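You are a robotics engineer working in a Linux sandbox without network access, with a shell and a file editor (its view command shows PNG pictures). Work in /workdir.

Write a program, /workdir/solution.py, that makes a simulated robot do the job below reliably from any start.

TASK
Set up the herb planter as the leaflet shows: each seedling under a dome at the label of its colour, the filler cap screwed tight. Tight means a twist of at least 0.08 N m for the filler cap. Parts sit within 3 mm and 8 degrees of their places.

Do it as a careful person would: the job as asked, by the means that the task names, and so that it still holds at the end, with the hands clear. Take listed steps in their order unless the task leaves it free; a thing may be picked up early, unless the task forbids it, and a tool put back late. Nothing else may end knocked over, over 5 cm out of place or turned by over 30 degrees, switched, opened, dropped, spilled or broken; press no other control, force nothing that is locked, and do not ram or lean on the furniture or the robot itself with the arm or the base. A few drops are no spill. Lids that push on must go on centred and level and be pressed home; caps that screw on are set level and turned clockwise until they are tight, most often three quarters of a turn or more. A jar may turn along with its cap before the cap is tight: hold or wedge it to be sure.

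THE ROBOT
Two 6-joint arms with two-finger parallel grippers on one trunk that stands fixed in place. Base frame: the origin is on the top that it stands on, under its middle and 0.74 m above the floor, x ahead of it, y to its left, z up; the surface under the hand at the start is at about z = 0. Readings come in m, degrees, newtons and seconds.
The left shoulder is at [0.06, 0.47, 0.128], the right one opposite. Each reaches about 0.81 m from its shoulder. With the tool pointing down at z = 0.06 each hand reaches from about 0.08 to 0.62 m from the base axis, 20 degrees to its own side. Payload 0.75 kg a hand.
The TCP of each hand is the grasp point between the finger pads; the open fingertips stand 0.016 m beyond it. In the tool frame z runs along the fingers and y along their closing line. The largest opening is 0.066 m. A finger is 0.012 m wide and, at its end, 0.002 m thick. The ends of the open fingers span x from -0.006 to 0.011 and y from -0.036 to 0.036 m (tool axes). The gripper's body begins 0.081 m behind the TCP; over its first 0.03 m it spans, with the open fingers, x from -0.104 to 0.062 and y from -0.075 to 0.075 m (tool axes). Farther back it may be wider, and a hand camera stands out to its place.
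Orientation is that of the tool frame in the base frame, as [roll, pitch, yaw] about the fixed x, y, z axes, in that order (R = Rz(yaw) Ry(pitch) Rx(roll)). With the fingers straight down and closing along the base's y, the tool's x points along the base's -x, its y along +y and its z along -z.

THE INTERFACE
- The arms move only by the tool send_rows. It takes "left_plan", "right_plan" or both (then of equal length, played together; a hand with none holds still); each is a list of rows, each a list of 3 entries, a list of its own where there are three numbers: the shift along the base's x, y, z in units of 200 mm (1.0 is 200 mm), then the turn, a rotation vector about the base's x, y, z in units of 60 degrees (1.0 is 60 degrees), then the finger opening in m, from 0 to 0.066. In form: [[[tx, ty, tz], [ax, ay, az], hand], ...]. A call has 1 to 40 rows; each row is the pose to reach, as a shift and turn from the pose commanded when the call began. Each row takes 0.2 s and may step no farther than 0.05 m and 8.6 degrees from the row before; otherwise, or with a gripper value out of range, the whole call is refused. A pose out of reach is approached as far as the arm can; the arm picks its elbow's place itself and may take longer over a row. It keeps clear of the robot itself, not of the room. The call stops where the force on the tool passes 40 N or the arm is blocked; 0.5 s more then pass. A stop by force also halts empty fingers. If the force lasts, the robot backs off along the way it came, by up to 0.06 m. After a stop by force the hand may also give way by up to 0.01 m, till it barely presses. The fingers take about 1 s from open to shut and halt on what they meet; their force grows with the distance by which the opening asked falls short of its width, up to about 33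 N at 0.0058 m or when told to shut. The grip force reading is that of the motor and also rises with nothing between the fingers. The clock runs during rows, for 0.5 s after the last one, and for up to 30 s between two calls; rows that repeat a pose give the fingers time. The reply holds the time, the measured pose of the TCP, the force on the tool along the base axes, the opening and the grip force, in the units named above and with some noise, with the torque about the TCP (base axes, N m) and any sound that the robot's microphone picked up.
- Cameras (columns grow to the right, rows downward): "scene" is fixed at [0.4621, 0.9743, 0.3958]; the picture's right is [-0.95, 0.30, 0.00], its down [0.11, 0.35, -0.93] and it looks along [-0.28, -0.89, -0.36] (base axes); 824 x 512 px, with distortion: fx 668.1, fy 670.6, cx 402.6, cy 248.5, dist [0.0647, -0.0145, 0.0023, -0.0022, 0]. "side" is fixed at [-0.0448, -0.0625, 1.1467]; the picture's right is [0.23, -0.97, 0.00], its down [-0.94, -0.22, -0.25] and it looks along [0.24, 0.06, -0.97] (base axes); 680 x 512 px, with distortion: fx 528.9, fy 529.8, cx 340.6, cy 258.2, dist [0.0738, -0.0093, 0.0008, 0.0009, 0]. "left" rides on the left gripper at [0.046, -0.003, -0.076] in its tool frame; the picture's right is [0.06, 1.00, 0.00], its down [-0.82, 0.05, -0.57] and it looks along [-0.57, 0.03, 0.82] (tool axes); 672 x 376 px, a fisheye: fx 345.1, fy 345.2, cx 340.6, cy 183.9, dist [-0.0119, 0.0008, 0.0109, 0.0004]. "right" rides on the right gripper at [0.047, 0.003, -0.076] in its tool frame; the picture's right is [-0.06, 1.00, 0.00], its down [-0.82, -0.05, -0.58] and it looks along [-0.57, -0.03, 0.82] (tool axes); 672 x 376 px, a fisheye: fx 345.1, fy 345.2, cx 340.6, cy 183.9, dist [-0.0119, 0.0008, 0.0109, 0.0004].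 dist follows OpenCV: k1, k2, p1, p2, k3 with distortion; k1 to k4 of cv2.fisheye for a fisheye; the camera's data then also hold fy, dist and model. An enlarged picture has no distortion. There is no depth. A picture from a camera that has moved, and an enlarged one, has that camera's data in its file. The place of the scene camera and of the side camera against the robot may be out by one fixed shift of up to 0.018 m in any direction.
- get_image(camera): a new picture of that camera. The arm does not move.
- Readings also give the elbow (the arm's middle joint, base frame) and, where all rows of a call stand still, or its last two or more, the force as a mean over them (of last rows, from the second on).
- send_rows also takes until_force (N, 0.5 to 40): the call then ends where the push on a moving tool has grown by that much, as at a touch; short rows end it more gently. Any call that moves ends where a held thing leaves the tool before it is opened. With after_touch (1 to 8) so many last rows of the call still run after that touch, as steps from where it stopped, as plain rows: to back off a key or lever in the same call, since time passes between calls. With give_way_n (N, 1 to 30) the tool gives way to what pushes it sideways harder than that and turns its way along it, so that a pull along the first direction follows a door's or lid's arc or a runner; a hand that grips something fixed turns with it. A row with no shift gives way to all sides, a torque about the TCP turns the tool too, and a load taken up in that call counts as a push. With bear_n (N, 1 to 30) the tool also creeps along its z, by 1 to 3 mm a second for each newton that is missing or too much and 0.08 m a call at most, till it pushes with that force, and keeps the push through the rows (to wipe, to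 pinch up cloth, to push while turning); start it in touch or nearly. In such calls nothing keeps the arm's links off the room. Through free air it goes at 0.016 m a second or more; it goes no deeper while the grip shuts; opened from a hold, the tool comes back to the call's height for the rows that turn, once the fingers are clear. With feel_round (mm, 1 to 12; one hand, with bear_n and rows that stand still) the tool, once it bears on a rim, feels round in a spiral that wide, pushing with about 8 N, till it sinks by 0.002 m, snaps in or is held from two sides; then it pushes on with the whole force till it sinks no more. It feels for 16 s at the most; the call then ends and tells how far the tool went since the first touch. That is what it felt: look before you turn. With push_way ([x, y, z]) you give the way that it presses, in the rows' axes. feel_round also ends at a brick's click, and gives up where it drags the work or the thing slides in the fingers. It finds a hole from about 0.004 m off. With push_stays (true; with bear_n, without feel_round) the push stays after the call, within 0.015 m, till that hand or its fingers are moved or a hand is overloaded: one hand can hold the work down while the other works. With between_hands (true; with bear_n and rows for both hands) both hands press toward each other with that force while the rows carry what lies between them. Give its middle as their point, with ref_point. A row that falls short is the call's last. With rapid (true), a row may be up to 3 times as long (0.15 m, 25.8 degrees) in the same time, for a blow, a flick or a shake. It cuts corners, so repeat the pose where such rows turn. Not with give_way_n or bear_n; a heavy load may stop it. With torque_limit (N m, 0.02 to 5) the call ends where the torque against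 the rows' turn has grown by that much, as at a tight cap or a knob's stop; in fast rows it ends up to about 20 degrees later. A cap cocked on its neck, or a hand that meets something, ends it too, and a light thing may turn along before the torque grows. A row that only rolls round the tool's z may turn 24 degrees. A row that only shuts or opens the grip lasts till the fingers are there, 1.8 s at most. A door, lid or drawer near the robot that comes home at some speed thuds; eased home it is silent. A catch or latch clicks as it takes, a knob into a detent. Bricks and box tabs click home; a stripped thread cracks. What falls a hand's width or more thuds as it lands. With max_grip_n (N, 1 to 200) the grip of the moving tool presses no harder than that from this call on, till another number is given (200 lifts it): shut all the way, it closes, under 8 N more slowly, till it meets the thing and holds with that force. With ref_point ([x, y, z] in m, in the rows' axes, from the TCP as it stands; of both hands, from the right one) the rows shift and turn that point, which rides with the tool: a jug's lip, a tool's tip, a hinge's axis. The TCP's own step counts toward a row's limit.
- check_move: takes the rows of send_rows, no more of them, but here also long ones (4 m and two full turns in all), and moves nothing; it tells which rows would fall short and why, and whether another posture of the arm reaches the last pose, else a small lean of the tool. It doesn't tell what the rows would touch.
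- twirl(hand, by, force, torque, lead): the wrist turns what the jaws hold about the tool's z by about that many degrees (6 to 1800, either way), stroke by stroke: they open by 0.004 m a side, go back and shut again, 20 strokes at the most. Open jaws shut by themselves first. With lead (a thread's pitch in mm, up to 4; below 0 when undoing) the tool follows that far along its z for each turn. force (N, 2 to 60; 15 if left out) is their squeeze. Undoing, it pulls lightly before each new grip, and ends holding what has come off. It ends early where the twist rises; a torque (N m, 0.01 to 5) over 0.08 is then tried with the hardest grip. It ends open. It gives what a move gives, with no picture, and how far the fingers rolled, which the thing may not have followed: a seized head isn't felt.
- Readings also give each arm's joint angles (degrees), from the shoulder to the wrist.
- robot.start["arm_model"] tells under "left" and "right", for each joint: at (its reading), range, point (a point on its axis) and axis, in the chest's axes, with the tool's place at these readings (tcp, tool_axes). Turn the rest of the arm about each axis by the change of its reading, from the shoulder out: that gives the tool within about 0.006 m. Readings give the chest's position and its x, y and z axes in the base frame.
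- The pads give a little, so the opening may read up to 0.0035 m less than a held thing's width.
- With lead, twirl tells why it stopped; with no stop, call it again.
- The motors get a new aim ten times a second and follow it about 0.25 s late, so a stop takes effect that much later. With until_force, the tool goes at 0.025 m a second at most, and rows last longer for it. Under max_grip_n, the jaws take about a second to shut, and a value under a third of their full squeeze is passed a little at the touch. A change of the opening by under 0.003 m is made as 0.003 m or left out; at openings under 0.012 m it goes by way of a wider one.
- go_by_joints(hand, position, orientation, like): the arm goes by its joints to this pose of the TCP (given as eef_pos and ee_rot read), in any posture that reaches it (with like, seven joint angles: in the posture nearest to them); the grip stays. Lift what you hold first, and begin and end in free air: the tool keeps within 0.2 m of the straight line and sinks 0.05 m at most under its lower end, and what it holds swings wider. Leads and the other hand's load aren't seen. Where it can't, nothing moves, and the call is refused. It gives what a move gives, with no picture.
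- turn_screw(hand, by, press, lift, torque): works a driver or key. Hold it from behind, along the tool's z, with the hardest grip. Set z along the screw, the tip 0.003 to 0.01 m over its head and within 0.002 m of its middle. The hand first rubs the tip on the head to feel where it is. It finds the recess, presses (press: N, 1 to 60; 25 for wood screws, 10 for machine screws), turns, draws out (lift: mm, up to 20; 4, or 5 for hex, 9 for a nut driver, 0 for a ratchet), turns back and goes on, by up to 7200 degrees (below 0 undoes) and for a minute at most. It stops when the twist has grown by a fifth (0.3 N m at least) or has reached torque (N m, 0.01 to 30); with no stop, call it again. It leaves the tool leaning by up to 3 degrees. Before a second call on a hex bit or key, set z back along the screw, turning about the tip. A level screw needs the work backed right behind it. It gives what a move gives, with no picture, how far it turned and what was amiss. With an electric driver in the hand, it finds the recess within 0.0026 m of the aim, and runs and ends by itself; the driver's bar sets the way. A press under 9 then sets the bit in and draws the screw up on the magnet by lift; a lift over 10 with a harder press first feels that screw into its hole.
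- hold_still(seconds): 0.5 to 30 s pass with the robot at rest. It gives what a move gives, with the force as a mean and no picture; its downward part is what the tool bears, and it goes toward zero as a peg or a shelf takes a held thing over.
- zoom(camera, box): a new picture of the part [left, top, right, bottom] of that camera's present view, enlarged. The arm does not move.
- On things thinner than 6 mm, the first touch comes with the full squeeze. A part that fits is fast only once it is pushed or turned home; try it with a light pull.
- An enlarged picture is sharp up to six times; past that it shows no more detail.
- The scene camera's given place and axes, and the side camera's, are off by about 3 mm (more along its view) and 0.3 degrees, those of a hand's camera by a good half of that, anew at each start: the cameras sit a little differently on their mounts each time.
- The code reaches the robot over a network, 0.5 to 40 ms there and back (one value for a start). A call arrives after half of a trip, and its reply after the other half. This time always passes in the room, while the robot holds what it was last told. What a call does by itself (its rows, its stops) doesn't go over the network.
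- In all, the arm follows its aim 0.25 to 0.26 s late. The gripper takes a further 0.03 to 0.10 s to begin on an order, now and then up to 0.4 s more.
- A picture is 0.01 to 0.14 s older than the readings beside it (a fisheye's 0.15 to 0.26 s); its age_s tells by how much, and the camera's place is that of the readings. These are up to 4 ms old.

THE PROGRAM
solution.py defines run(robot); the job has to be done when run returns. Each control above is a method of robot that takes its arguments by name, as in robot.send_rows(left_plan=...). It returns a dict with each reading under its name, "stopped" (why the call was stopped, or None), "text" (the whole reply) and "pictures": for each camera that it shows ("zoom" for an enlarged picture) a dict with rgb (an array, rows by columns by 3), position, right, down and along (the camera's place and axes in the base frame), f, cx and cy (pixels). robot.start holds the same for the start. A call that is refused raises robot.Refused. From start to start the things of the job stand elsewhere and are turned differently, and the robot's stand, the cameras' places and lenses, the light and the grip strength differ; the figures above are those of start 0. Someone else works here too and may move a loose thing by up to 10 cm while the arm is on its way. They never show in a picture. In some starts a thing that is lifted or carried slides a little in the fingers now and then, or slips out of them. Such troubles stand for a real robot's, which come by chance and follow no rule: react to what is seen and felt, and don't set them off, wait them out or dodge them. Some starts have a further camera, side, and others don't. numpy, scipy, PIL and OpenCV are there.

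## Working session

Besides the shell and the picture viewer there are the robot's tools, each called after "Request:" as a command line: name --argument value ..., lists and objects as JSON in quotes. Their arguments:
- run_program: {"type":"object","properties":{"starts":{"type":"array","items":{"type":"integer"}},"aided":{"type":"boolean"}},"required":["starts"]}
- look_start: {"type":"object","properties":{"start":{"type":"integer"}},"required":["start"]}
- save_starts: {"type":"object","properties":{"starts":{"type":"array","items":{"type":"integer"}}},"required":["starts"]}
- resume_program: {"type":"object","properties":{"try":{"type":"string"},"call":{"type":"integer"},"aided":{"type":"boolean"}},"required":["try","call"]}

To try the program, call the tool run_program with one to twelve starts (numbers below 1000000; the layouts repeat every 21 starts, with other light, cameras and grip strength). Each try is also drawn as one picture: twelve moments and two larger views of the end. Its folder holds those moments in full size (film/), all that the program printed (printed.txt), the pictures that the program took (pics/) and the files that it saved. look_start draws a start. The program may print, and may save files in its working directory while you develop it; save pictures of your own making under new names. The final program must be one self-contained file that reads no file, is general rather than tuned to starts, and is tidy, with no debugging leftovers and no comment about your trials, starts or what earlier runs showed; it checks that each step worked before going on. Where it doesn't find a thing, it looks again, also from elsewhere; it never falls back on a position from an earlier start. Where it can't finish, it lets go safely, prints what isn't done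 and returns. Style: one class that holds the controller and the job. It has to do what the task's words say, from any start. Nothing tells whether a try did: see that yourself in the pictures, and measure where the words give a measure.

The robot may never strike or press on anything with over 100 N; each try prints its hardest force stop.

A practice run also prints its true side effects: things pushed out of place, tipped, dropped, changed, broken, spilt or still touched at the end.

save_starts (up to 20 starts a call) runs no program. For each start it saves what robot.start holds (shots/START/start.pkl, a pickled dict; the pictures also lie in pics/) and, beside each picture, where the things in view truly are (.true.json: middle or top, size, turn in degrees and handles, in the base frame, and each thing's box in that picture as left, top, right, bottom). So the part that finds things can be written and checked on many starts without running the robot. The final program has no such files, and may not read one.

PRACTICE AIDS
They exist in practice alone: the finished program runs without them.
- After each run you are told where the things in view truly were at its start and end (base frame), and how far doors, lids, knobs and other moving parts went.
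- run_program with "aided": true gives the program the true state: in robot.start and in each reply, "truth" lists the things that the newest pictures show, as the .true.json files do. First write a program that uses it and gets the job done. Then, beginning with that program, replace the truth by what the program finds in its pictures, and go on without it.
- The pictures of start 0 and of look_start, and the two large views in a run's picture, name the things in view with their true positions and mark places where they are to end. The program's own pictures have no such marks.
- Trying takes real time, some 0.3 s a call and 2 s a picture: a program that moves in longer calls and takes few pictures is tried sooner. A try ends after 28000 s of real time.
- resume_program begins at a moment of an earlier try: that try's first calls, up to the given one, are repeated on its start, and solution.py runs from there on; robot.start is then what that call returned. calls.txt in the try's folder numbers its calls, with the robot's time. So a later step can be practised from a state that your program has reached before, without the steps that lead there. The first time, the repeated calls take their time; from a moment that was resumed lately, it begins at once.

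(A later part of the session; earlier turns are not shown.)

View /workdir/tmp/m.jpg

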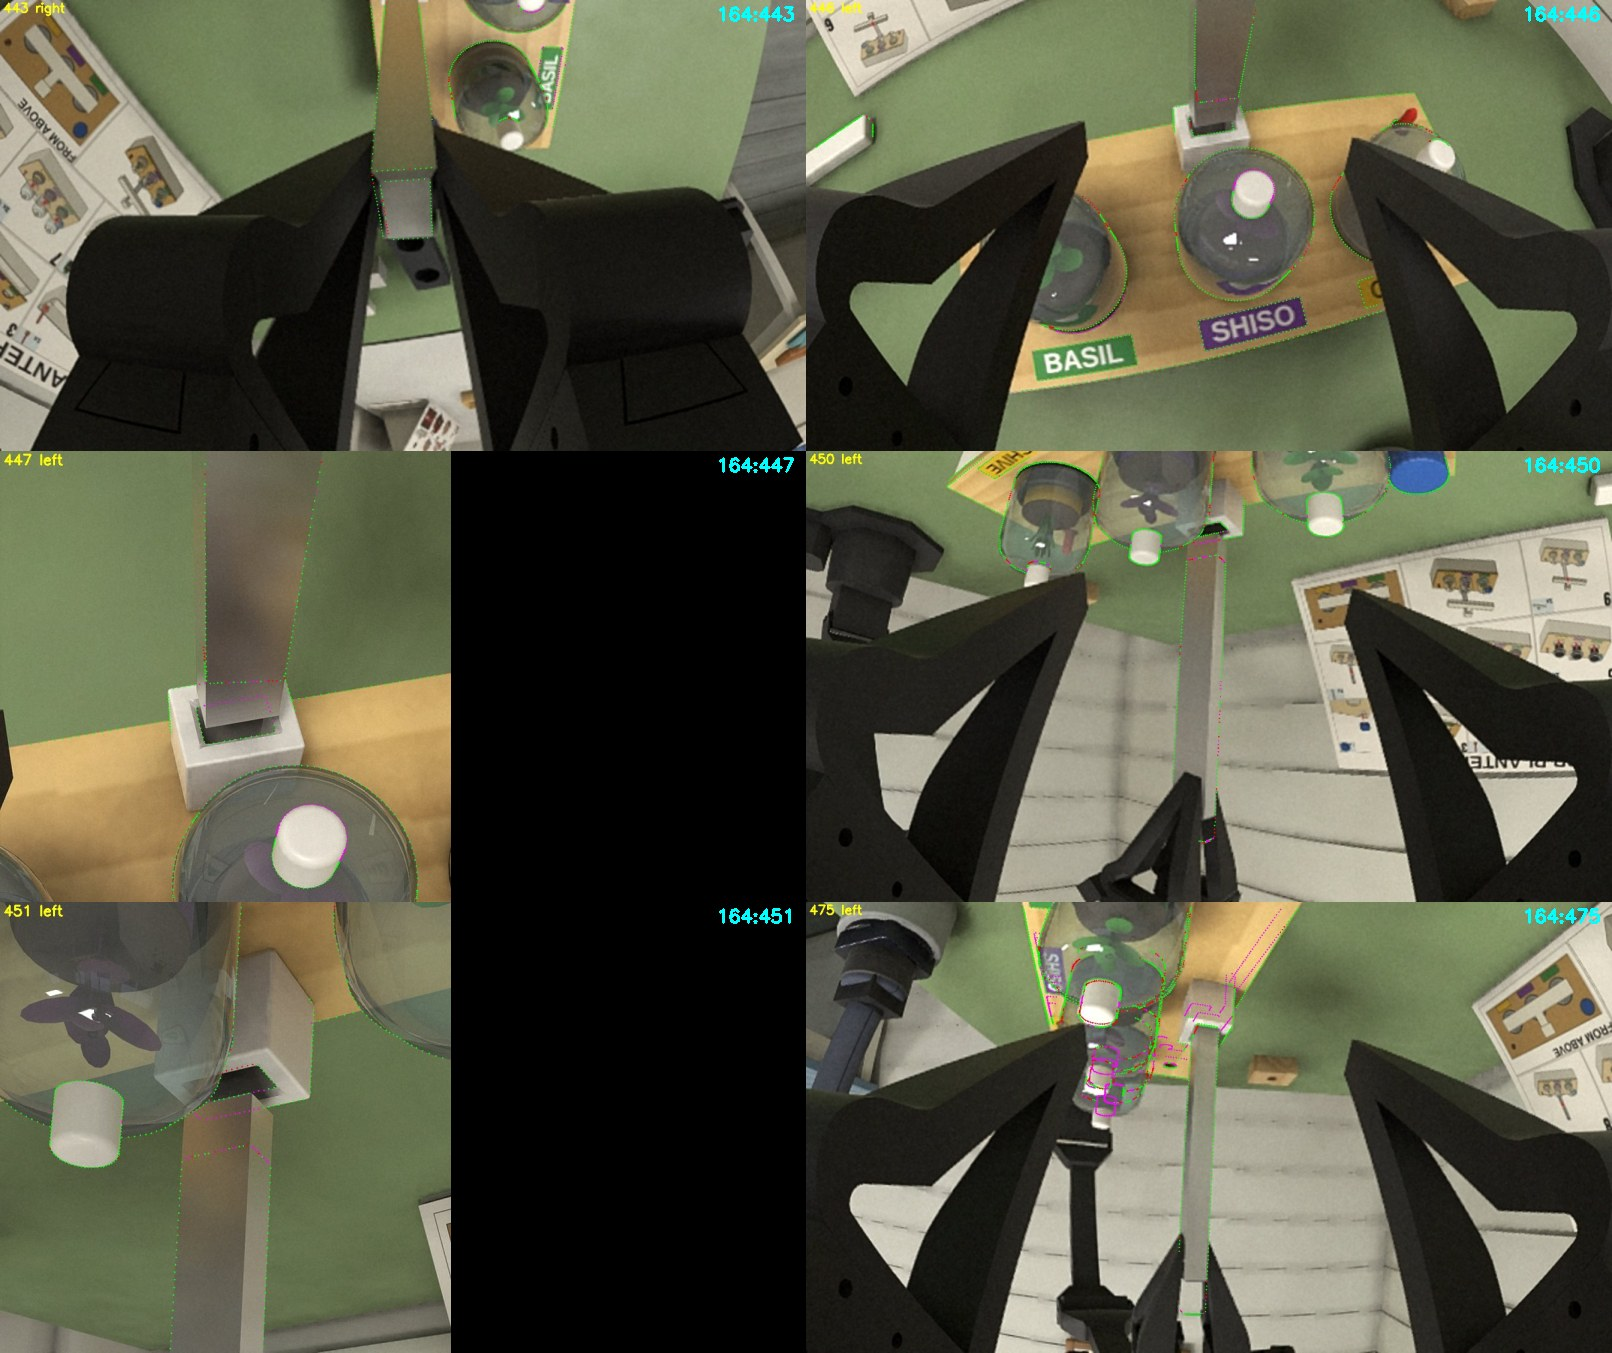

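```bash
cd /workdir && cat src/f_planter.py
```

```text
class Planter:
    """The controller and the job.

    All that is known is kept as a tree of frames (arm bases, hands, cameras, things) with one covariance, so
    that each picture corrects both the things' places and the arms' own errors. A step that goes wrong raises
    RuntimeError; the job then looks again and tries anew.
    """

    def __init__(self, robot):
        self.robot, self.nodes, self.cov, self.arms = robot, {}, np.zeros((0, 0)), {}
        self.floor, self.labels, self.shapes = SAFE_HEIGHT, None, dict(SHAPES)
        self.gone, self.searches, self.refuted, self.done, self.trouble = set(), {}, [], [], None
        self.fixtures = [(MAST, np.eye(4))]
        for hand in HANDS:
            shoulder = frame(robot.start["chest position"] + np.array([0.06, 0.47 * SIDE[hand], 0]))
            mount = inv(read_frame(robot.start, hand)) @ camera_frame(robot.start["pictures"][hand])
            self.arms[hand] = dict(shoulder=shoulder, mount=mount, q=np.zeros(6), error=np.zeros(18), lead=np.zeros(12),
                                   lead_cov=np.zeros((18, 18)), opening=WIDE_OPEN, gain=np.ones(3), holds=None,
                                   mishaps=[])
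            self.fixtures.append((ARM_BASE, frame(shoulder[:3, 3] * [1, 1, 0])))
            self.add(hand + " base", "table", shoulder, spread((8, 2.5, 2), (0.15, 0.3, 0.01)))
            self.add(hand, hand + " base", np.eye(4), np.diag(JOINT_ERROR ** 2))
            self.add(hand + " camera", hand, mount, spread(1.9, 0.2))
        self.read(robot.start)
        for hand in HANDS:
            self.guess_command(hand)

    # -------------------------------------------------------------- what is known

    def add(self, name, parent, pose, cov, kind=None):
        """Enters a frame that rides on its parent and is known within cov."""
        if name not in self.nodes:
            size = len(self.cov)
            self.cov = np.pad(self.cov, (0, len(cov)))
            self.nodes[name] = dict(at=slice(size, size + len(cov)), J=np.eye(6))
        node = self.nodes[name]
        node.update(parent=parent, pose=pose, kind=kind, shape=self.shapes.get(kind), how=HANDLING.get(kind))
        self.cov[node["at"]] = self.cov[:, node["at"]] = 0
        self.cov[node["at"], node["at"]] = cov

    def place(self, name):
        return np.eye(4) if name == "table" else self.place(self.nodes[name]["parent"]) @ self.nodes[name]["pose"]

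    def things(self):
        """The things whose place is known."""
        return [name for name, node in self.nodes.items() if node["kind"] and self.nodes[self.root(name)]["kind"]]

    def root(self, name):
        """The thing on the table, or in a hand, that a thing rides on."""
        parent = self.nodes[name]["parent"]
        return name if parent in ("table", *HANDS) else self.root(parent)

    def loose(self, name):
        """Whether a thing stands on the table, or has been set in its place and bears nothing."""
        bears = any(node["parent"] == name for node in self.nodes.values())
        return self.nodes[name]["parent"] == "table" or name in self.done and not bears

    def relation(self, a, b):
        """The pose of b in a's axes, and how it changes with the errors of all frames."""
        T, H = self.place(b), np.zeros((6, len(self.cov)))
        for name, sign in ((a, -1), (b, 1)):
            while name != "table":
                node = self.nodes[name]
                H[:, node["at"]] += sign * adjoint(inv(T) @ self.place(name)) @ node["J"]
                name = node["parent"]
        return inv(self.place(a)) @ T, H

    def attach(self, name, parent):
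        """Lets a thing ride on another from now on."""
        node = self.nodes[name]
        node["pose"], H = self.relation(parent, name)
        node["parent"] = parent
        self.cov[node["at"]] = H @ self.cov
        self.cov[:, node["at"]] = self.cov @ H.T

    def turn_frame(self, name, angle):
        """Turns the frame of a thing that looks the same either way."""
        node, A = self.nodes[name], adjoint(frame(yaw=-angle))
        node["pose"] = node["pose"] @ frame(yaw=angle)
        self.cov[node["at"]] = A @ self.cov[node["at"]]
        self.cov[:, node["at"]] = self.cov[:, node["at"]] @ A.T

    def loosen(self, name, cov):
        at = self.nodes[name]["at"]
        self.cov[at, at] += cov

    def correct(self, change):
        for name, node in self.nodes.items():
            if name in self.arms:
                self.arms[name]["error"] += change[node["at"]]
                self.pose_hand(name)
            else:
                node["pose"] = node["pose"] @ step(change[node["at"]])

    def observe(self, a, b, info, vector):
        """Takes in a measurement of b's motion against a, given as information matrix and vector."""
        before, total = self.relation(a, b)[0], np.zeros(len(self.cov))
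        for _ in range(3):
            T, H = self.relation(a, b)
            gain = self.cov @ H.T @ np.linalg.inv(np.eye(6) + info @ H @ self.cov @ H.T)
            change = gain @ (vector - info @ (motion(before, T) - H @ total)) - total
            self.correct(change)
            total += change
            if np.abs(change).max() < 2e-3:
                break
        self.cov -= gain @ info @ H @ self.cov
        self.cov = (self.cov + self.cov.T) / 2

    def constrain(self, a, b, rows, offsets, deviations):
        """Takes in that b's motion against a, along each of rows, is about that offset."""
        weighted = np.array(rows, float).T / np.square(deviations)
        self.observe(a, b, weighted @ rows, weighted @ offsets)

    def doubt(self, a, b):
        """The greatest standard deviation of b's origin against a across b's z, and its bearing."""
        H = self.relation(a, b)[1][:2]
        values, axes = np.linalg.eigh(H @ self.cov @ H.T)
        x, y = self.place(b)[:2, :2] @ axes[:, 1]
        return np.sqrt(values[1]), np.arctan2(y, x)

    def slip(self, name):
        """How far a held part may slide between the fingertips and swing about them, in its own axes."""
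        tool = inv(self.nodes[name]["pose"])
        return centred(SLIP, apply(tool, FINGERTIP), tool[:3, :3])

    def nudge(self, name):
        """How far a standing or lying thing may have gone unnoticed, in its own axes."""
        return centred(NUDGE, (0, 0, 0), self.place(name)[:3, :3].T)

    def pose_hand(self, hand):
        arm, node = self.arms[hand], self.nodes[hand]
        offset, sag, play = arm["error"].reshape(3, 6)
        arm["bias"] = offset + sag * arm["lever"] + play
        node["pose"], J = forward(arm["q"] + arm["bias"])
        node["J"] = np.hstack([J, J * arm["lever"], J])

    def read(self, reply):
        """Takes in the readings; what was known of a joint's play fades as the joint turns."""
        for hand, arm in self.arms.items():
            arm["tool"] = read_frame(reply, hand)
            q = inverse(inv(arm["shoulder"]) @ arm["tool"])
            kept = np.exp(-np.maximum(np.abs(q - arm["q"]) - 0.1 * DEG, 0) / (4 * DEG))
            at = np.arange(12, 18) + self.nodes[hand]["at"].start
            self.cov[at] *= kept[:, None]
            self.cov[:, at] *= kept
            self.cov[at, at] += (1 - kept ** 2) * JOINT_ERROR[12:] ** 2
            arm["error"][12:] *= kept
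            arm.update(q=q, lever=leverage(q), width=reply[hand + "_grip_width"])
            self.pose_hand(hand)

    # -------------------------------------------------------------- room to move

    def posture(self, hand, tools):
        """The joint readings at which the tool truly is at these frames."""
        return inverse(inv(self.place(hand + " base")) @ tools) - self.arms[hand]["bias"]

    def body(self, hand, q):
        """The frames of upper arm, forearm and tool at these joint readings."""
        frames = links(q + self.arms[hand]["bias"])
        return [self.place(hand + " base") @ frames[k] for k in (1, 2, -1)]

    def arm_shapes(self, hand):
        upper, fore, tool = self.body(hand, self.arms[hand]["q"])
        fingers = [(finger, tool @ T) for finger, T in finger_frames(self.arms[hand]["width"])]
        return [(LINK, upper), (LINK, fore), (PALM, tool)] + fingers

    def standing(self, without=()):
        return [(self.nodes[name]["shape"], self.place(name)) for name in self.things() if name not in without]

    def bulk(self, without):
        """All that is in the way but one thing; a lost thing counts as being where it was last."""
        return [(node["shape"], self.place(name)) for name, node in self.nodes.items()
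                if node["shape"] and name != without] + self.fixtures

    def room(self, hand, q):
        """At each of these postures, how near the arm and its load come to each obstacle, and last to the floor."""
        arm = self.arms[hand]
        points = hand_points(arm["width"])
        if arm["holds"]:
            node = self.nodes[arm["holds"]]
            points = np.vstack([points, apply(node["pose"], node["shape"]["points"])])
        _, fore, tool = self.body(hand, q)
        points = np.concatenate([carried(tool, points), carried(fore, LINK["points"])], -2)
        return np.concatenate([gaps(points, self.bulk(arm["holds"]) + self.arm_shapes(OTHER[hand])),
                               points[..., 2:].min(-2) - self.floor], -1)

    def route(self, hand, goal, effort=0):
        """The postures to pass on the way to goal, and what share of the wanted room that way lacks. If no plain
        way is free, that many bends of the best one are tried."""
        start, rng = self.arms[hand]["q"], np.random.default_rng(0)
        first, last = self.room(hand, np.array([start, goal]))
        widening = np.r_[np.full(len(first) - 1, 0.15), 0.3]

        def lack(via):
            path = np.vstack([np.linspace(a, b, 2 + int(np.abs(b - a) @ SWING / 0.02))
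                              for a, b in zip([start, *via], [*via, goal])])
            gone = np.r_[0, np.cumsum(np.abs(np.diff(path, axis=0)) @ SWING)][:, None]
            wanted = np.minimum(np.minimum(first + widening * gone, last + widening * (gone[-1] - gone)) - 0.003, 0.025)
            return ((wanted - self.room(hand, path)) / np.maximum(wanted, 0.006)).max()

        ways = [[raised(start, height, radius), raised(goal, height, radius)]
                for height, radius in ((0.25, 1), (0.32, 1), (0.39, 1), (0.32, 0.36), (0.45, 0.33), (0.45, 0.22))]
        best, least = [], lack([])
        for k in range(len(ways) + effort):
            if least <= 0:
                break
            if k < len(ways):
                via = ways[k]
            else:
                bend = rng.standard_normal((2, 6)) * rng.choice([0, 0.03, 0.08], (2, 1)) / SWING
                via = np.clip((best if len(best) else ways[0]) + bend, JOINT_LOW + 3 * DEG, JOINT_HIGH - 3 * DEG)
            lacking = lack(via)
            if lacking < least:
                best, least = via, lacking
        return [*best, goal], least

    # -------------------------------------------------------------- moving

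    def call(self, control, **arguments):
        try:
            reply = getattr(self.robot, control)(**arguments)
        except self.robot.Refused as refusal:
            raise RuntimeError(f"{control} was refused: {refusal}") from None
        if "left_eef_pos" in reply:
            self.read(reply)
        return reply

    def leads(self, hand, q):
        """How far each joint's command must lead it to bear its load, and how much further to turn it."""
        arm = self.arms[hand]
        load = leverage(q) * (1 + (WEIGHT.get(arm["holds"], 0.02) if arm["holds"] else 0))
        return SAG[0] + SAG[1] * load + arm["lead"][:6], FRICTION[0] + FRICTION[1] * np.abs(load) + arm["lead"][6:]

    def guess_command(self, hand):
        """Rows count from the commanded pose, which is not told: at the start and after a stop it is guessed."""
        arm = self.arms[hand]
        arm["command"], J = forward(arm["q"] + 0.7 * self.leads(hand, arm["q"])[0])
        J[:3] = arm["command"][:3, :3] @ J[:3]
        arm["lead_cov"] = np.diag(np.r_[np.zeros(6), LEAD_ERROR] ** 2)
        arm["lead_cov"][:6, :6] = (J * (np.array([0.2, 0.5, 0.3, 0.2, 0.25, 0.3]) * DEG) ** 2) @ J.T

    def learn_leads(self, hand, turned, missed, way):
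        """Corrects the commanded pose and the leads by what the joints that were led fell short in free air."""
        arm, led = self.arms[hand], way != 0
        kept = np.r_[np.ones(6), np.full(12, np.exp(-np.abs(turned) @ SWING / 0.4))]
        arm["lead"] *= kept[6:]
        cov = arm["lead_cov"] * np.outer(kept, kept) + np.diag((1 - kept ** 2) * np.r_[np.zeros(6), LEAD_ERROR] ** 2)
        T, J = forward(arm["q"])
        to_joints = np.linalg.inv(np.vstack([T[:3, :3] @ J[:3], J[3:]]))[led]
        H = np.hstack([-to_joints, np.eye(6)[led], np.diag(way)[led]])
        expected = H @ cov @ H.T + to_joints @ spread(0.55, 0.15) @ to_joints.T + np.eye(led.sum()) * (0.04 * DEG) ** 2
        expected *= max(1, missed[led] @ np.linalg.solve(expected, missed[led]) / 20)
        gain = cov @ H.T @ np.linalg.inv(expected)
        change = gain @ missed[led]
        arm["command"] = moved(arm["command"], change[:3]) @ frame(R=rot(change[3:6]))
        arm["lead"] += change[6:]
        arm["lead_cov"] = cov - gain @ H @ cov

    def send(self, hand, aims, **options):
        """Commands joint angles one after the other, as rows of the tool's poses; returns the last reply."""
        arm, tools = self.arms[hand], []
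        for before, aim in zip([inverse(arm["command"]), *aims], aims):
            d = motion(*links(np.array([before, aim]))[-1])
            count = int(max(np.linalg.norm(d[:3]) / 0.042, np.linalg.norm(d[3:]) / (7.8 * DEG))) + 1
            tools += list(links(np.linspace(before, aim, count + 1)[1:])[-1])
        while tools:
            origin, rows = arm["command"], []
            while tools and len(rows) < 40:
                turn = rotvec(tools[0][:3, :3] @ origin[:3, :3].T)
                if np.linalg.norm(turn) > 160 * DEG:
                    break
                arm["command"] = tools.pop(0)
                shift = (arm["command"] - origin)[:3, 3]
                rows.append([(shift / 0.2).tolist(), (turn / (60 * DEG)).tolist(), arm["opening"]])
            reply = self.call("send_rows", **{hand + "_plan": rows}, **options)
            if reply["stopped"] or "out of reach" in reply["text"]:
                self.guess_command(hand)
                if "torque_limit" in options and "torque" in str(reply["stopped"]):
                    return reply
                if "force" in str(reply["stopped"]):
                    self.bumped(hand)
                raise RuntimeError(f"the {hand} arm was stopped: {reply['stopped'] or 'out of reach'}")
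        return reply

    def bumped(self, hand):
        """Notes that the things near a hand may have been shoved, so that they are found anew."""
        points = apply(self.place(hand), hand_points(self.arms[hand]["width"]))
< truncated lines 288-300 >
..., aims + [aims[-1], aims[-1], aims[-1] - way * friction * EASE_OFF], **options)
        if free and way.any():
            self.learn_leads(hand, reached - start, reached - self.arms[hand]["q"], way)
        return reply

    def travel(self, hand, goal):
        """Goes to a posture, over and round what is in the way."""
        corners, lacking = self.route(hand, goal, effort=120)
        if lacking > 0.5:
            raise RuntimeError(f"no free way for the {hand} arm")
        path, last = [], self.arms[hand]["q"]
        for corner in corners:
            turn = np.abs(corner - last)
            if turn.max() > 0.02 * DEG or corner is corners[-1]:
                steps = max(turn @ SWING / 0.05, np.sqrt(turn @ SWING / 0.005), turn.max() / (7 * DEG))
                path += [last + (corner - last) * share for share in eased(steps)]
                last = corner
        self.follow(hand, path)

    def steer(self, hand, goal, free=True):
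        """Takes the tool straight to a frame nearby."""
        start = self.place(hand)
        d = motion(start, goal)
        shares = eased(max(np.linalg.norm(d[:3]) / 0.012, np.linalg.norm(d[3:]) / (5 * DEG)))
        self.follow(hand, self.posture(hand, np.array([start @ step(d * share) for share in shares])), free)

    def settle(self, hand, goal, sideways, upward, tip=(0, 0, 0), free=True):
        """Steers to a frame till a point that rides on the tool is that near its place; returns what is missing."""
        before = 0
        for lenience in 1 + np.arange(6) / 4:
            self.steer(hand, goal, free)
            missing = apply(goal, tip) - apply(self.place(hand), tip)
            there = np.linalg.norm(missing[:2]) < sideways * lenience and abs(missing[2]) < upward * lenience
            blocked = not free and (missing[2] < -0.007 or max(missing[2], before) < -0.003)
            if there or blocked:
                break
            before = missing[2]
        return missing

    def grip(self, hand, opening, **options):
        """Opens or shuts the fingers, with the push taken off the joints."""
        arm = self.arms[hand]
        arm["opening"] = float(opening)
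        self.send(hand, [arm["q"] + self.leads(hand, arm["q"])[0]] * (4 if opening else 9), **options)

    def park(self, hand):
        home = self.posture(hand, frame([0.28, 0.44 * SIDE[hand], 0.3], tool_axes(0)))
        if np.abs(home - self.arms[hand]["q"]).max() > 8 * DEG:
            self.travel(hand, home)

    def make_way(self, hand):
        """Parks the other arm, and this one first if it bars that."""
        try:
            self.park(OTHER[hand])
        except RuntimeError:
            self.park(hand)
            self.park(OTHER[hand])

    # -------------------------------------------------------------- looking

    def look(self, hand, point=None, span=0.1):
        """A picture of the hand's camera; with a point, an enlarged one of that much around it."""
        arm = self.arms[hand]
        if point is None:
            picture = self.call("get_image", camera=hand)["pictures"][hand]
            gain = table_gain(picture["rgb"])
            arm["gain"] = arm["gain"] if gain is None else gain
        else:
            lens = self.robot.start["pictures"][hand]
            point, size = apply(inv(self.place(hand + " camera")), point), np.array(lens["rgb"].shape[1::-1])
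            half = np.clip(span / 2 * lens["f"] / np.linalg.norm(point), 45, 180)
            middle = np.clip(project(lens, point), half, size - half)
            box = [int(value) for value in (*(middle - half), *(middle + half))]
            picture = self.call("zoom", camera=hand, box=box)["pictures"]["zoom"]
        return dict(rgb=(picture["rgb"] * arm["gain"]).astype(np.float32), glare=250 * arm["gain"], maps={},
                    lens=picture, hand=hand, blur=1.0 if point is None else 1.5,
                    turn=inv(camera_frame(picture)) @ arm["tool"] @ arm["mount"])

    def eye(self, view):
        return self.place(view["hand"] + " camera") @ inv(view["turn"])

    def in_sight(self, view, things):
        """Of things (shape, place), those that a view may show, with their poses in its axes."""
        into, lens, near = inv(self.eye(view)), view["lens"], []
        field = np.hypot(lens["cx"], lens["cy"]) / lens["f"]
        for model, T in things:
            middle = apply(into @ T, model["middle"])
            distance, radius = np.linalg.norm(middle), model["radius"]
            if distance < radius or np.arccos(middle[2] / distance) < field + np.arcsin(radius / distance):
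                near.append((model, into @ T))
        return near

    def robot_shapes(self, view):
        return self.fixtures + self.arm_shapes(OTHER[view["hand"]]) + self.arm_shapes(view["hand"])[-2:]

    def measure(self, view, name, leeway):
        """Fits a thing in a view, allowing for that much more than is known of its place."""
        T, H = self.relation(view["hand"] + " camera", name)
        others = self.in_sight(view, self.standing([name]) + self.robot_shapes(view) + [(WALLS, np.eye(4))])
        known = H @ self.cov @ H.T
        found = fit(view, self.nodes[name]["shape"], view["turn"] @ T, known + leeway, others)
        if found is None or found["due"] < 14:
            return None
        soften = np.linalg.inv(np.eye(6) + 0.12 * found["info"] @ spread(0.15, 0.08)) * 0.12
        info, vector = soften @ found["info"], soften @ found["vector"]
        surprise = vector @ (np.linalg.solve(info + np.linalg.inv(spread(40, 30)), vector)
                             - np.linalg.solve(np.eye(6) + known @ info, known @ vector))
        return dict(found, info=info, vector=vector, surprise=surprise,
                    good=found["share"] > CUES[self.nodes[name]["kind"]][3])

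    def track(self, view, name, leeway=None):
        """Corrects a thing's place from a view: True if it is seen, False if it is not where it should show, and
        None if the view does not show that place. With leeway it may have moved by that much."""
        found = self.measure(view, name, spread(0.4, 0.3))
        if found and leeway is not None:
            farther = self.measure(view, name, leeway)
            if farther and farther["share"] > found["share"] + 0.08:
                found = farther
        if not found or not found["good"]:
            if found and found["share"] < 0.2 and found["shown"] > 0.7 and self.loose(name):
                self.gone.add(name)
            return found and False
        self.gone.discard(name)
        if found["surprise"] > 22:
            if leeway is None:
                return False
            self.loosen(name, leeway)
        self.observe(view["hand"] + " camera", name, found["info"], found["vector"])
        return True

    def find_tips(self, view):
        """Corrects the camera's place on the hand from the open fingertips."""
        T, H = self.relation(view["hand"] + " camera", view["hand"])
        found = fit(view, TIPS, view["turn"] @ T, H @ self.cov @ H.T + spread(0.3, 0.05))
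        if found and found["share"] > 0.75:
            soften = np.linalg.inv(np.eye(6) + 0.3 * found["info"] @ spread((0.3, 0.2, 0.5), 0.2)) * 0.3
            self.observe(view["hand"] + " camera", view["hand"], soften @ found["info"], soften @ found["vector"])

    def viewpoint(self, hand, point, distance, slant, bearing, about):
        """A posture from which the camera sees a point past all things but those that the look is about, as near
        to that distance, that slant from upright and that bearing as it can."""
        yaws, slants, distances = [a.ravel() for a in np.meshgrid(
            np.arange(24) * 15 * DEG, np.arange(-35, 76, 10) * DEG, distance * np.array([0.8, 1, 1.25, 1.6, 2.1]))]
        sights = np.stack([np.sin(slants) * np.cos(yaws), np.sin(slants) * np.sin(yaws), -np.cos(slants)], 1)
        eyes = point - sights * distances[:, None]
        tools = joint(2, yaws) @ joint(1, SIGHT - slants) @ frame(R=tool_axes(0))
        tools[:, :3, 3] = eyes - tools[:, :3, :3] @ self.nodes[hand + " camera"]["pose"][:3, 3]
        q = self.posture(hand, tools)
        cost = (strain(q) + 4 * np.log(distances / distance) ** 2 + ((np.abs(slants) - slant) / (25 * DEG)) ** 2
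                + 0.6 * np.abs(q - self.arms[hand]["q"]) @ SWING)
        if bearing is not None:
            cost += 2 * np.sin(yaws - bearing) ** 2
        order = np.argsort(cost)[:np.isfinite(cost).sum()]
        screens = self.standing(about) + self.fixtures + self.arm_shapes(OTHER[hand])
        for some in np.array_split(order, len(order) // 25 + 1) if len(order) else ():
            lines = eyes[some, None] + (point - eyes[some, None]) * np.linspace(0, 0.9, 30)[:, None]
            for k in some[(self.room(hand, q[some]).min(-1) > 0.03) & (clearance(lines, screens) > 0.008)][:4]:
                if self.route(hand, q[k])[1] < 0.2:
                    return q[k]
        raise RuntimeError("no place to look from")

    def inspect(self, hand, point, distance, slant=25 * DEG, bearing=None, about=()):
        """Goes to where the hand's camera sees a point, and takes a picture."""
        posture = self.viewpoint(hand, np.array(point, float), distance, slant, bearing, about)
        self.arms[hand]["opening"] = WIDE_OPEN
        self.travel(hand, posture)
        return self.look(hand)

    def nearer_hand(self, point):
        """The empty hand on a point's side, with the other arm out of its way."""
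        hand = min(HANDS, key=lambda hand: (bool(self.arms[hand]["holds"]), -SIDE[hand] * point[1]))
        self.make_way(hand)
        return hand

    # -------------------------------------------------------------- planning

    def shyness(self, hand, q):
        """A cost for postures that the robot, going by its readings, would find too near its body, and for those
        like one in which the present step has gone wrong."""
        tools = self.arms[hand]["shoulder"] @ links(q)[-1]
        cost = crowding(clearance(carried(tools, hand_points(WIDE_OPEN)), self.fixtures), 13 * MM, 25 * MM)
        for T in self.arms[hand]["mishaps"]:
            alike = np.exp(2 * (tools[:, :3, :3] * T[:3, :3]).sum((1, 2)) - 6)
            cost += 0.6 * alike * (np.linalg.norm(tools[:, :3, 3] - T[:3, 3], axis=1) < 0.12)
        return cost

    def grip_costs(self, hand, name, poses, careful, grips=None):
        """The cost of each grip (or of the one it has), and the best turn for it, on a part at each of these poses."""
        node, how = self.nodes[name], self.nodes[name]["how"]
        grips = grips or [dict(node["grip"], hold=inv(node["pose"]))]
        openings = np.array([grip["opening"] for grip in grips])
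        tools = poses[:, None, None] @ how["turns"] @ np.array([grip["hold"] for grip in grips])[:, None]
        costs, palm = np.full(tools.shape[:3], np.inf), tools[..., 2, :3] @ PALM["corners"].T + tools[..., 2, 3:]
        able = np.nonzero((palm.min(-1) > 5 * MM) & (np.abs(tools[..., 2, 1]) < 0.55))
        tools = tools[able]
        q, slant = self.posture(hand, tools), np.arccos(np.clip(-tools[:, 2, 2], -1, 1))
        cost = (strain(q) + 0.5 * strain(self.posture(hand, frame(UP * how["rise"]) @ tools)) + 0.1 * np.abs(q[:, 5])
                + (slant / (40 * DEG)) ** 2 + (slant / (60 * DEG)) ** 6
                + 0.3 * (tools[:, 2, 0] < -0.1) + (tools[:, 2, 1] / 0.25) ** 2)
        for k, pose in enumerate(poses) if careful else ():
            some, others = (able[0] == k) & np.isfinite(cost), self.bulk(name)
            if some.any():
                gape = tools[some, None, :3, 1] * openings[able[1][some], None, None] / 2
                fingers = np.hstack([carried(tools[some], finger["points"]) + side * gape
                                     for finger, side in zip(FINGERS, (1, -1))])
                forearms = self.body(hand, q[some])[1]
                rest = np.hstack([carried(tools[some], PALM["points"]), carried(forearms, LINK["points"])])
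                cost[some] += (crowding(headroom(fingers, others), 0.3 * MM, 6 * MM) + self.shyness(hand, q[some])
                               + crowding(headroom(rest, others + [(node["shape"], pose)]), 5 * MM, 25 * MM))
        costs[able] = cost
        return costs.min(-1), costs.argmin(-1)

    def free_spots(self, name, margin=0.02):
        """Poses on the table, that far from all else, where a part could be stood or, if it is tipped, laid."""
        node = self.nodes[name]
        shifts = np.array([frame([x, y, 0]) for x in np.arange(0.08, 0.58, 0.03) for y in np.arange(-0.45, 0.46, 0.03)])
        spots = (shifts[:, None] @ resting(node["kind"], 0, 15)).reshape(-1, 4, 4)
        if node["kind"] in FALLS and tilt(self.place(name)) > 20 * DEG:
            lying = (shifts[:, None] @ resting(node["kind"], FALLS[node["kind"]][1], 30)).reshape(-1, 4, 4)
            spots = np.vstack([spots, lying[::7]])
        points = node["shape"]["points"]
        points = points[np.unique((points / 0.025).round(), axis=0, return_index=True)[1]]
        return spots[clearance(carried(spots, points), self.bulk(name)) > margin]

    def plan(self, name, goal):
        """How to take a part to its goal, or else to a spot on the table that brings it nearer to that: cost, hand,
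        grip and that spot. A part that has fallen over may need two such stops."""
        node, tipped = self.nodes[name], tilt(self.place(name)) > 20 * DEG
        grips = node["how"]["grips"] + SPARE_GRIPS.get(node["kind"], []) * int(tipped)

        def costs(poses, careful):
            return np.stack([self.grip_costs(hand, name, poses, careful, grips) for hand in HANDS], 2)

        (here, onward), (turns, _) = costs(np.array([self.place(name), goal]), True)

        def way(cost, spot=None):
            side, k = np.unravel_index(cost.argmin(), cost.shape)
            hold = node["how"]["turns"][int(turns[side, k])] @ grips[k]["hold"]
            return dict(cost=cost.min(), hand=HANDS[side], grip=dict(grips[k], hold=hold), spot=spot)

        def by_way_of(spot_costs):
            return here + spot_costs + RELAY_COST + (spot_costs + onward).min((-2, -1), keepdims=True)

        best = way(here + onward)
        spots = self.free_spots(name) if best["cost"] > RELAY_COST + 1 else ()
        if len(spots):
            rough = np.concatenate([costs(some, False)[0] for some in np.array_split(spots, len(spots) // 200 + 1)])
            if tipped:
                onward = np.minimum(onward, rough[spots[:, 2, 2] > 0.99].min(0, initial=np.inf) + RELAY_COST + 1)
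            hopes = by_way_of(rough).min((1, 2))
            order = np.argsort(hopes)
            for k in (*order[:45], *order[spots[order, 2, 2] < 0.99][:25]):
                if hopes[k] < best["cost"] - 0.3:
                    option = way(by_way_of(costs(spots[k:k + 1], True)[0, 0]), spots[k])
                    best = option if option["cost"] < best["cost"] else best
        return best
```

```bash
cd /workdir && cat exp/rp.py; cat src/c_vision.py | sed -n 60,224p; grep -c "does not go home" runs/03[0-9]_start*/printed.txt | grep -v ":0"; grep -h "does not go home" runs/0[23][0-9]_start*/printed.txt | sort | uniq -c
```

```text
# passive replay helpers:  P,log=load('010',9[,state]);  for n,view in views(P,log,a,b): ...
import sys,pickle,glob,os
exec(''.join(open(f).read() for f in sorted(glob.glob('/workdir/src/[a-z]_*.py'))))
np.set_printoptions(precision=2,suppress=True,linewidth=200)
def readlog(run,k):
    f=open(f'/workdir/runs/{run}_start{k}/log.pkl','rb'); out=[]
    while True:
        try: out.append(pickle.load(f))
        except EOFError: return out
class Fake:
    def __init__(s,start): s.start=start
class Rp(Planter):
    def call(s,control,**a): return s.pending
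def load(run,k,n=None):
    log=readlog(run,k); P=Rp(Fake(log[0]))
    if n is not None:
        fs=[f for f in sorted(glob.glob(f'/workdir/runs/{run}_start{k}/state_*.pkl')) if int(f[-8:-4])<=n]
        P.__dict__.update(pickle.load(open(fs[-1],'rb'))); P.shapes=dict(SHAPES,deck=deck_shape(P.labels or ()))
        for name,v in P.nodes.items(): v['shape']=P.shapes.get(name.split()[0])
    else: P.n=0; P.add("leaflet", "table", frame([0.5, 0, 0], yaw=-np.pi / 2), spread(0.01, 0.01), "leaflet"); P.nodes["leaflet"]["length"]=0
    return P,log
def views(P,log,upto):
    for r in log:
        if P.n<r['n']<=upto:
            if 'left_eef_pos' in r: P.read(r)
            elif r['control'] in('get_image','zoom'):
                P.pending=r; P.truth=r.get('truth'); h=r['args']['camera']
                yield r['n'],(P.look(h) if r['control']=='get_image' else P.look(h,np.array([.3,0,0])))
    P.n=upto
def overlay(view,found,pad=25,size=330,label=''):
    uv=project(view['lens'],apply(found['pose'],found['edges']['P'])); c=(uv.min(0)+uv.max(0))/2; h=(uv.max(0)-uv.min(0)).max()/2+pad; z=size/(2*h)
    M=np.array([[z,0,size/2-c[0]*z],[0,z,size/2-c[1]*z]]); im=cv2.warpAffine(np.clip(view['rgb'][...,::-1]*1.15,0,255).astype(np.uint8),M,(size,size),flags=cv2.INTER_CUBIC)
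    for u,q,e in zip(uv*z+M[:,2],found['quality'],found['residual']):
        cv2.circle(im,tuple(int(x) for x in np.round(u*8)),8,(0,255,0) if q>.25 and abs(e)<1.2*view['blur'] else (0,0,255) if q>.25 else (255,0,255),-1,shift=3)
    cv2.putText(im,label+' %.2f/%d'%(found['share'],found['length']),(3,15),0,.5,(0,255,255),1); return im
def sheet(ims,cols,name='/workdir/tmp/m.jpg'):
    ims=list(ims)
    while len(ims)%cols: ims.append(ims[0]*0)
    cv2.imwrite(name,np.vstack([np.hstack(ims[i:i+cols]) for i in range(0,len(ims),cols)]),[cv2.IMWRITE_JPEG_QUALITY,88])
    both = (seen_a > 1) & (seen_b > 1) & ((e["a"] != e["b"]) | e["crease"])
    left = np.where(b_only, e["b"], e["a"])
    keep = (a_only | b_only | both) & (left > 0)
    e = {key: values[keep] for key, values in e.items()}
    seen_a, seen_b, b_only, both, left = [values[keep] for values in (seen_a, seen_b, b_only, both, left)]
    narrowest = np.where(both, np.minimum(seen_a, seen_b), np.maximum(seen_a, seen_b))
    length = e["spacing"] * np.where((narrowest < 3) & (left != COLOUR_ID["black"]), 0.2, 1.0)
    length *= np.where(both & (e["rounding"] > 0), 0.4, 1.0)
    tangent = np.where(b_only[:, None], -e["D"], e["D"])
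    bulge = np.where(both[:, None], unit(e["A"] + e["B"]), unit(np.cross(tangent, eye - e["P"])))
    corner = (e["A"] + e["B"]) / (1 + (e["A"] * e["B"]).sum(1, keepdims=True))
    out = [(e["P"], e["P"] + e["rounding"][:, None] * (bulge - corner), tangent, left,
            np.where(both | e["crease"] & (e["rounding"] == 0), e["b"], 0), length)]
    for flank in model["flanks"]:
        (r0, z0), (r1, z1) = flank["ends"]
        slope, (x, y, z) = (r1 - r0) / (z1 - z0), eye - flank["at"]
        cosine = (r0 + slope * (z - z0)) / (np.hypot(x, y) + 1e-9)
        n = int(np.hypot(r1 - r0, z1 - z0) / flank["spacing"] + 0.63) + 1
        for side in (1, -1) if abs(cosine) < 0.97 else ():
            angle = np.arctan2(y, x) + side * np.arccos(cosine)
            ends = flank["at"] + np.outer([r0, r1], [np.cos(angle), np.sin(angle), 0]) + np.outer([z0, z1], UP)
            points = ends[0] + np.outer((np.arange(n) + 0.5) / n, ends[1] - ends[0])
            out.append((points, points, np.tile(side * unit(ends[1] - ends[0]), (n, 1)), np.full(n, flank["colour"]),
                        np.zeros(n, int), np.full(n, flank["spacing"])))
    return [np.concatenate(part) for part in zip(*out)]


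def visible_edges(view, model, pose, others):
    """The model's edge samples that show in a view. pose and the others' poses are in the camera's axes."""
    eye, lens = inv(pose)[:3, 3], view["lens"]
    samples = contour(model, eye, lens["f"] / view["blur"])
    X = apply(pose, samples[1])
    uv = project(lens, X)
    keep = (X[:, 2] > 0.02) & (uv > 4).all(1) & (uv < np.array(view["rgb"].shape[1::-1]) - 5).all(1)
    corner, P, D, inner, outer, spacing, X, uv = [values[keep] for values in (*samples, X, uv)]
    distance = np.linalg.norm(X, axis=1)
    beside = corner + unit(np.cross(D, eye - P)) * (distance * 2.0 / lens["f"])[:, None]
    keep = np.ones(len(P), bool)
    for piece in model["solids"]:
        if piece["hides_own"]:
            keep &= entry(piece, eye, corner, -0.5 * MM) > 1 - 2.5 * MM / distance
    hidden = spacing[~keep].sum()
    behind, behind_colour = np.full(len(P), np.inf), np.zeros(len(P), int)
    for other, other_pose in [(model, pose)] + others:
        into = inv(other_pose) @ pose
        start, ends = apply(into, eye), apply(into, beside)
        sight = unit(ends - start)
        for piece in other["solids"]:
            to_piece = piece["middle"] - start
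            miss = to_piece @ to_piece - np.maximum(sight @ to_piece, 0) ** 2
            near = np.flatnonzero(keep & (miss < (piece["radius"] + 3 * MM) ** 2))
            if not len(near) or (other is model and not piece["hides_own"]):
                continue
            t = entry(piece, start, ends[near], 0.0)
            closer = t < behind[near]
            behind[near[closer]], behind_colour[near[closer]] = t[closer], COLOUR_ID[piece["colour"]]
            if other_pose is not pose:
                keep[near] &= entry(piece, start, apply(into, P[near]), 1.0 * MM) > 1 - 4 * MM / distance[near]
    keep &= (outer > 0) | (behind_colour != inner)
    along = (project(lens, apply(pose, P + D * 1e-4)) - uv) / 1e-4
    normal = unit(along)[:, ::-1] * [-1, 1]
    weight = np.minimum(np.linalg.norm(along, axis=1) * spacing / (4 * view["blur"]), 1.0)
    return dict(P=P[keep], normal=normal[keep], inner=inner[keep], outer=outer[keep], weight=weight[keep],
                shown=spacing[keep].sum() / (samples[5].sum() - hidden + 1e-9))


def linearise(lens, pose, P):
    """Pixels of a model's points and their change with a small motion of the model."""
    X = apply(pose, P)
    uv = project(lens, X)
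    by_shift = np.stack([(project(lens, X + pose[:3, k] * 1e-5) - uv) / 1e-5 for k in range(3)], -1)
    return uv, np.concatenate([by_shift, np.cross(P[:, None, :], by_shift)], -1)


def outline_score(view, at, normal, inner, gap):
    """For each row of pixels in at, how well the edge samples there part their colours from the rest."""
    score = 0
    for colour in np.unique(inner):
        k = inner == colour
        image = view["rgb"] if colour == MIRROR else colour_map(view, colour)
        contrast = sample(image, at[:, k] - normal[k] * gap) - sample(image, at[:, k] + normal[k] * gap)
        score = score + (np.minimum(np.abs(contrast).sum(-1) / 40, 1) if colour == MIRROR else contrast).sum(1)
    return score


def rough_fit(view, edges, pose, cov):
    """The motion within cov that best lays the edges on their colours, by a search that narrows."""
    rng = np.random.default_rng(0)
    outline = np.flatnonzero(edges["inner"] != edges["outer"])
    if len(outline) < 8:
        return np.zeros(6)
    pick = rng.choice(outline, 100, p=edges["weight"][outline] / edges["weight"][outline].sum())
    uv, J = linearise(view["lens"], pose, edges["P"][pick])
    values, axes = np.linalg.eigh(cov)
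    root = axes * np.sqrt(np.maximum(values, 0))
    J = J @ root
    reach, size = np.sqrt((J ** 2).sum((1, 2)).mean()), np.sqrt(uv.var(0).sum())
    best, scale = np.zeros(6), 1.2
    while reach * scale > 1.5 * view["blur"]:
        draws = best + rng.standard_normal((int(np.clip(60 * reach * scale, 300, 1500)), 6)) * scale
        draws[0] = best
        at = uv + (draws @ J.reshape(-1, 6).T).reshape(len(draws), -1, 2)
        gap = np.clip(reach * scale / 4, 1.5, max(1.5, size / 5))
        score = outline_score(view, at, edges["normal"][pick], edges["inner"][pick], gap) - 0.5 * (draws ** 2).sum(1)
        best, scale = draws[score.argmax()], scale * 0.55
    return root @ best


def match_edges(view, edges, uv, reach):
    """For each sample, the offset along its normal of the best edge of its colours, and that edge's quality."""
    offsets = np.arange(-np.ceil(reach) - 3, np.ceil(reach) + 3.1, 0.5)
    normal = edges["normal"]
    at = uv[:, None] + normal[:, None] * offsets[None, :, None]
    along = (normal[:, ::-1] * [1, -1])[:, None]
    rgb = (sample(view["rgb"], at) + sample(view["rgb"], at + along) + sample(view["rgb"], at - along)) / 3
    inner, outer = [likeness(rgb, edges[side][:, None], view["glare"]) for side in ("inner", "outer")]
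    change = np.linalg.norm(rgb[:, 4:] - rgb[:, :-4], axis=-1)[:, 3:-3]
    gate = np.maximum(inner[:, :-10] - inner[:, 10:], 0)
    gate *= np.where(edges["outer"][:, None] > 0, outer[:, 10:], 1)
    darker = 1 - rgb[:, 10:].sum(-1) / (rgb[:, :-10].sum(-1) + 1)
    gate = np.where((edges["outer"] == edges["inner"])[:, None], inner[:, :-10] * np.clip(4 * darker, 0, 1), gate)
    gate = np.where((edges["inner"] == MIRROR)[:, None], 1.0, gate)
    offsets = offsets[5:-5]
    peak = np.zeros_like(change, bool)
    peak[:, 1:-1] = (change[:, 1:-1] >= change[:, :-2]) & (change[:, 1:-1] > change[:, 2:])
    quality = peak * np.minimum(change / 18, 1) * np.minimum(gate * 2, 1)
    k = np.clip((quality * change ** 0.3 * np.exp(-0.5 * (offsets / reach) ** 2)).argmax(1), 1, len(offsets) - 2)
    n = np.arange(len(k))
    before, top, after = change[n, k - 1], change[n, k], change[n, k + 1]
    fine = np.clip(0.25 * (after - before) / np.maximum(2 * top - before - after, 1e-6), -0.5, 0.5)
    return offsets[k] + fine, quality[n, k]


def fit(view, model, pose, cov, others=()):
    """Fits a model, expected at pose within cov, to a view. Returns the fitted pose, the picture's information
    about it (matrix and vector), the share of its outline that shows, the length of the edges that are due, the
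    share of these that were found (less if those of one direction are not), their length, and the length of
    those that pin it in its weakest direction."""
    others = list(others)
    edges = visible_edges(view, model, pose, others)
    if edges["weight"].sum() < 4:
        return None
    d = rough_fit(view, edges, pose, cov)
    prior = np.linalg.inv(cov + spread(0.01, 0.01))
    blur = view["blur"]
    for reach in (6 * blur, 3 * blur, 1.8 * blur):
        edges = visible_edges(view, model, pose @ step(d), others)
        if edges["weight"].sum() < 4:
            return None
        uv, J = linearise(view["lens"], pose @ step(d), edges["P"])
        offset, quality = match_edges(view, edges, uv, reach)
        J = np.einsum("ni,nij->nj", edges["normal"], J)
        target = offset + J @ d
        for width in np.array([0.8, 0.6, 0.45, 0.4, 0.4]) * reach:
            w = edges["weight"] * quality / (1 + ((target - J @ d) / width) ** 2) ** 2 / (0.5 * blur) ** 2
            info, vector = (J.T * w) @ J, (J.T * w) @ target
            d = np.linalg.solve(info + prior, vector)
    found = edges["weight"] * (quality > 0.25) * (np.abs(target - J @ d) < 1.2 * blur)
    ways = unit(J[:, :2])
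    held, due = [(ways.T * w) @ ways + 2 * np.eye(2) for w in (found, edges["weight"])]
    share = min(found.sum() / edges["weight"].sum(), 2 * np.linalg.eigvals(np.linalg.solve(due, held)).real.min())
    return dict(pose=pose @ step(d), info=info, vector=vector, shown=edges["shown"], due=edges["weight"].sum(),
                share=share, length=found.sum(), pinned=np.linalg.eigvalsh(held)[0] - 2)


runs/030_start112/printed.txt:1
runs/030_start114/printed.txt:3
runs/034_start104/printed.txt:1
runs/034_start127/printed.txt:1
runs/035_start130/printed.txt:1
runs/037_start149/printed.txt:1
runs/039_start164/printed.txt:1
      4 the deck does not go home
      3 the hood does not go home
      3 the post does not go home
```

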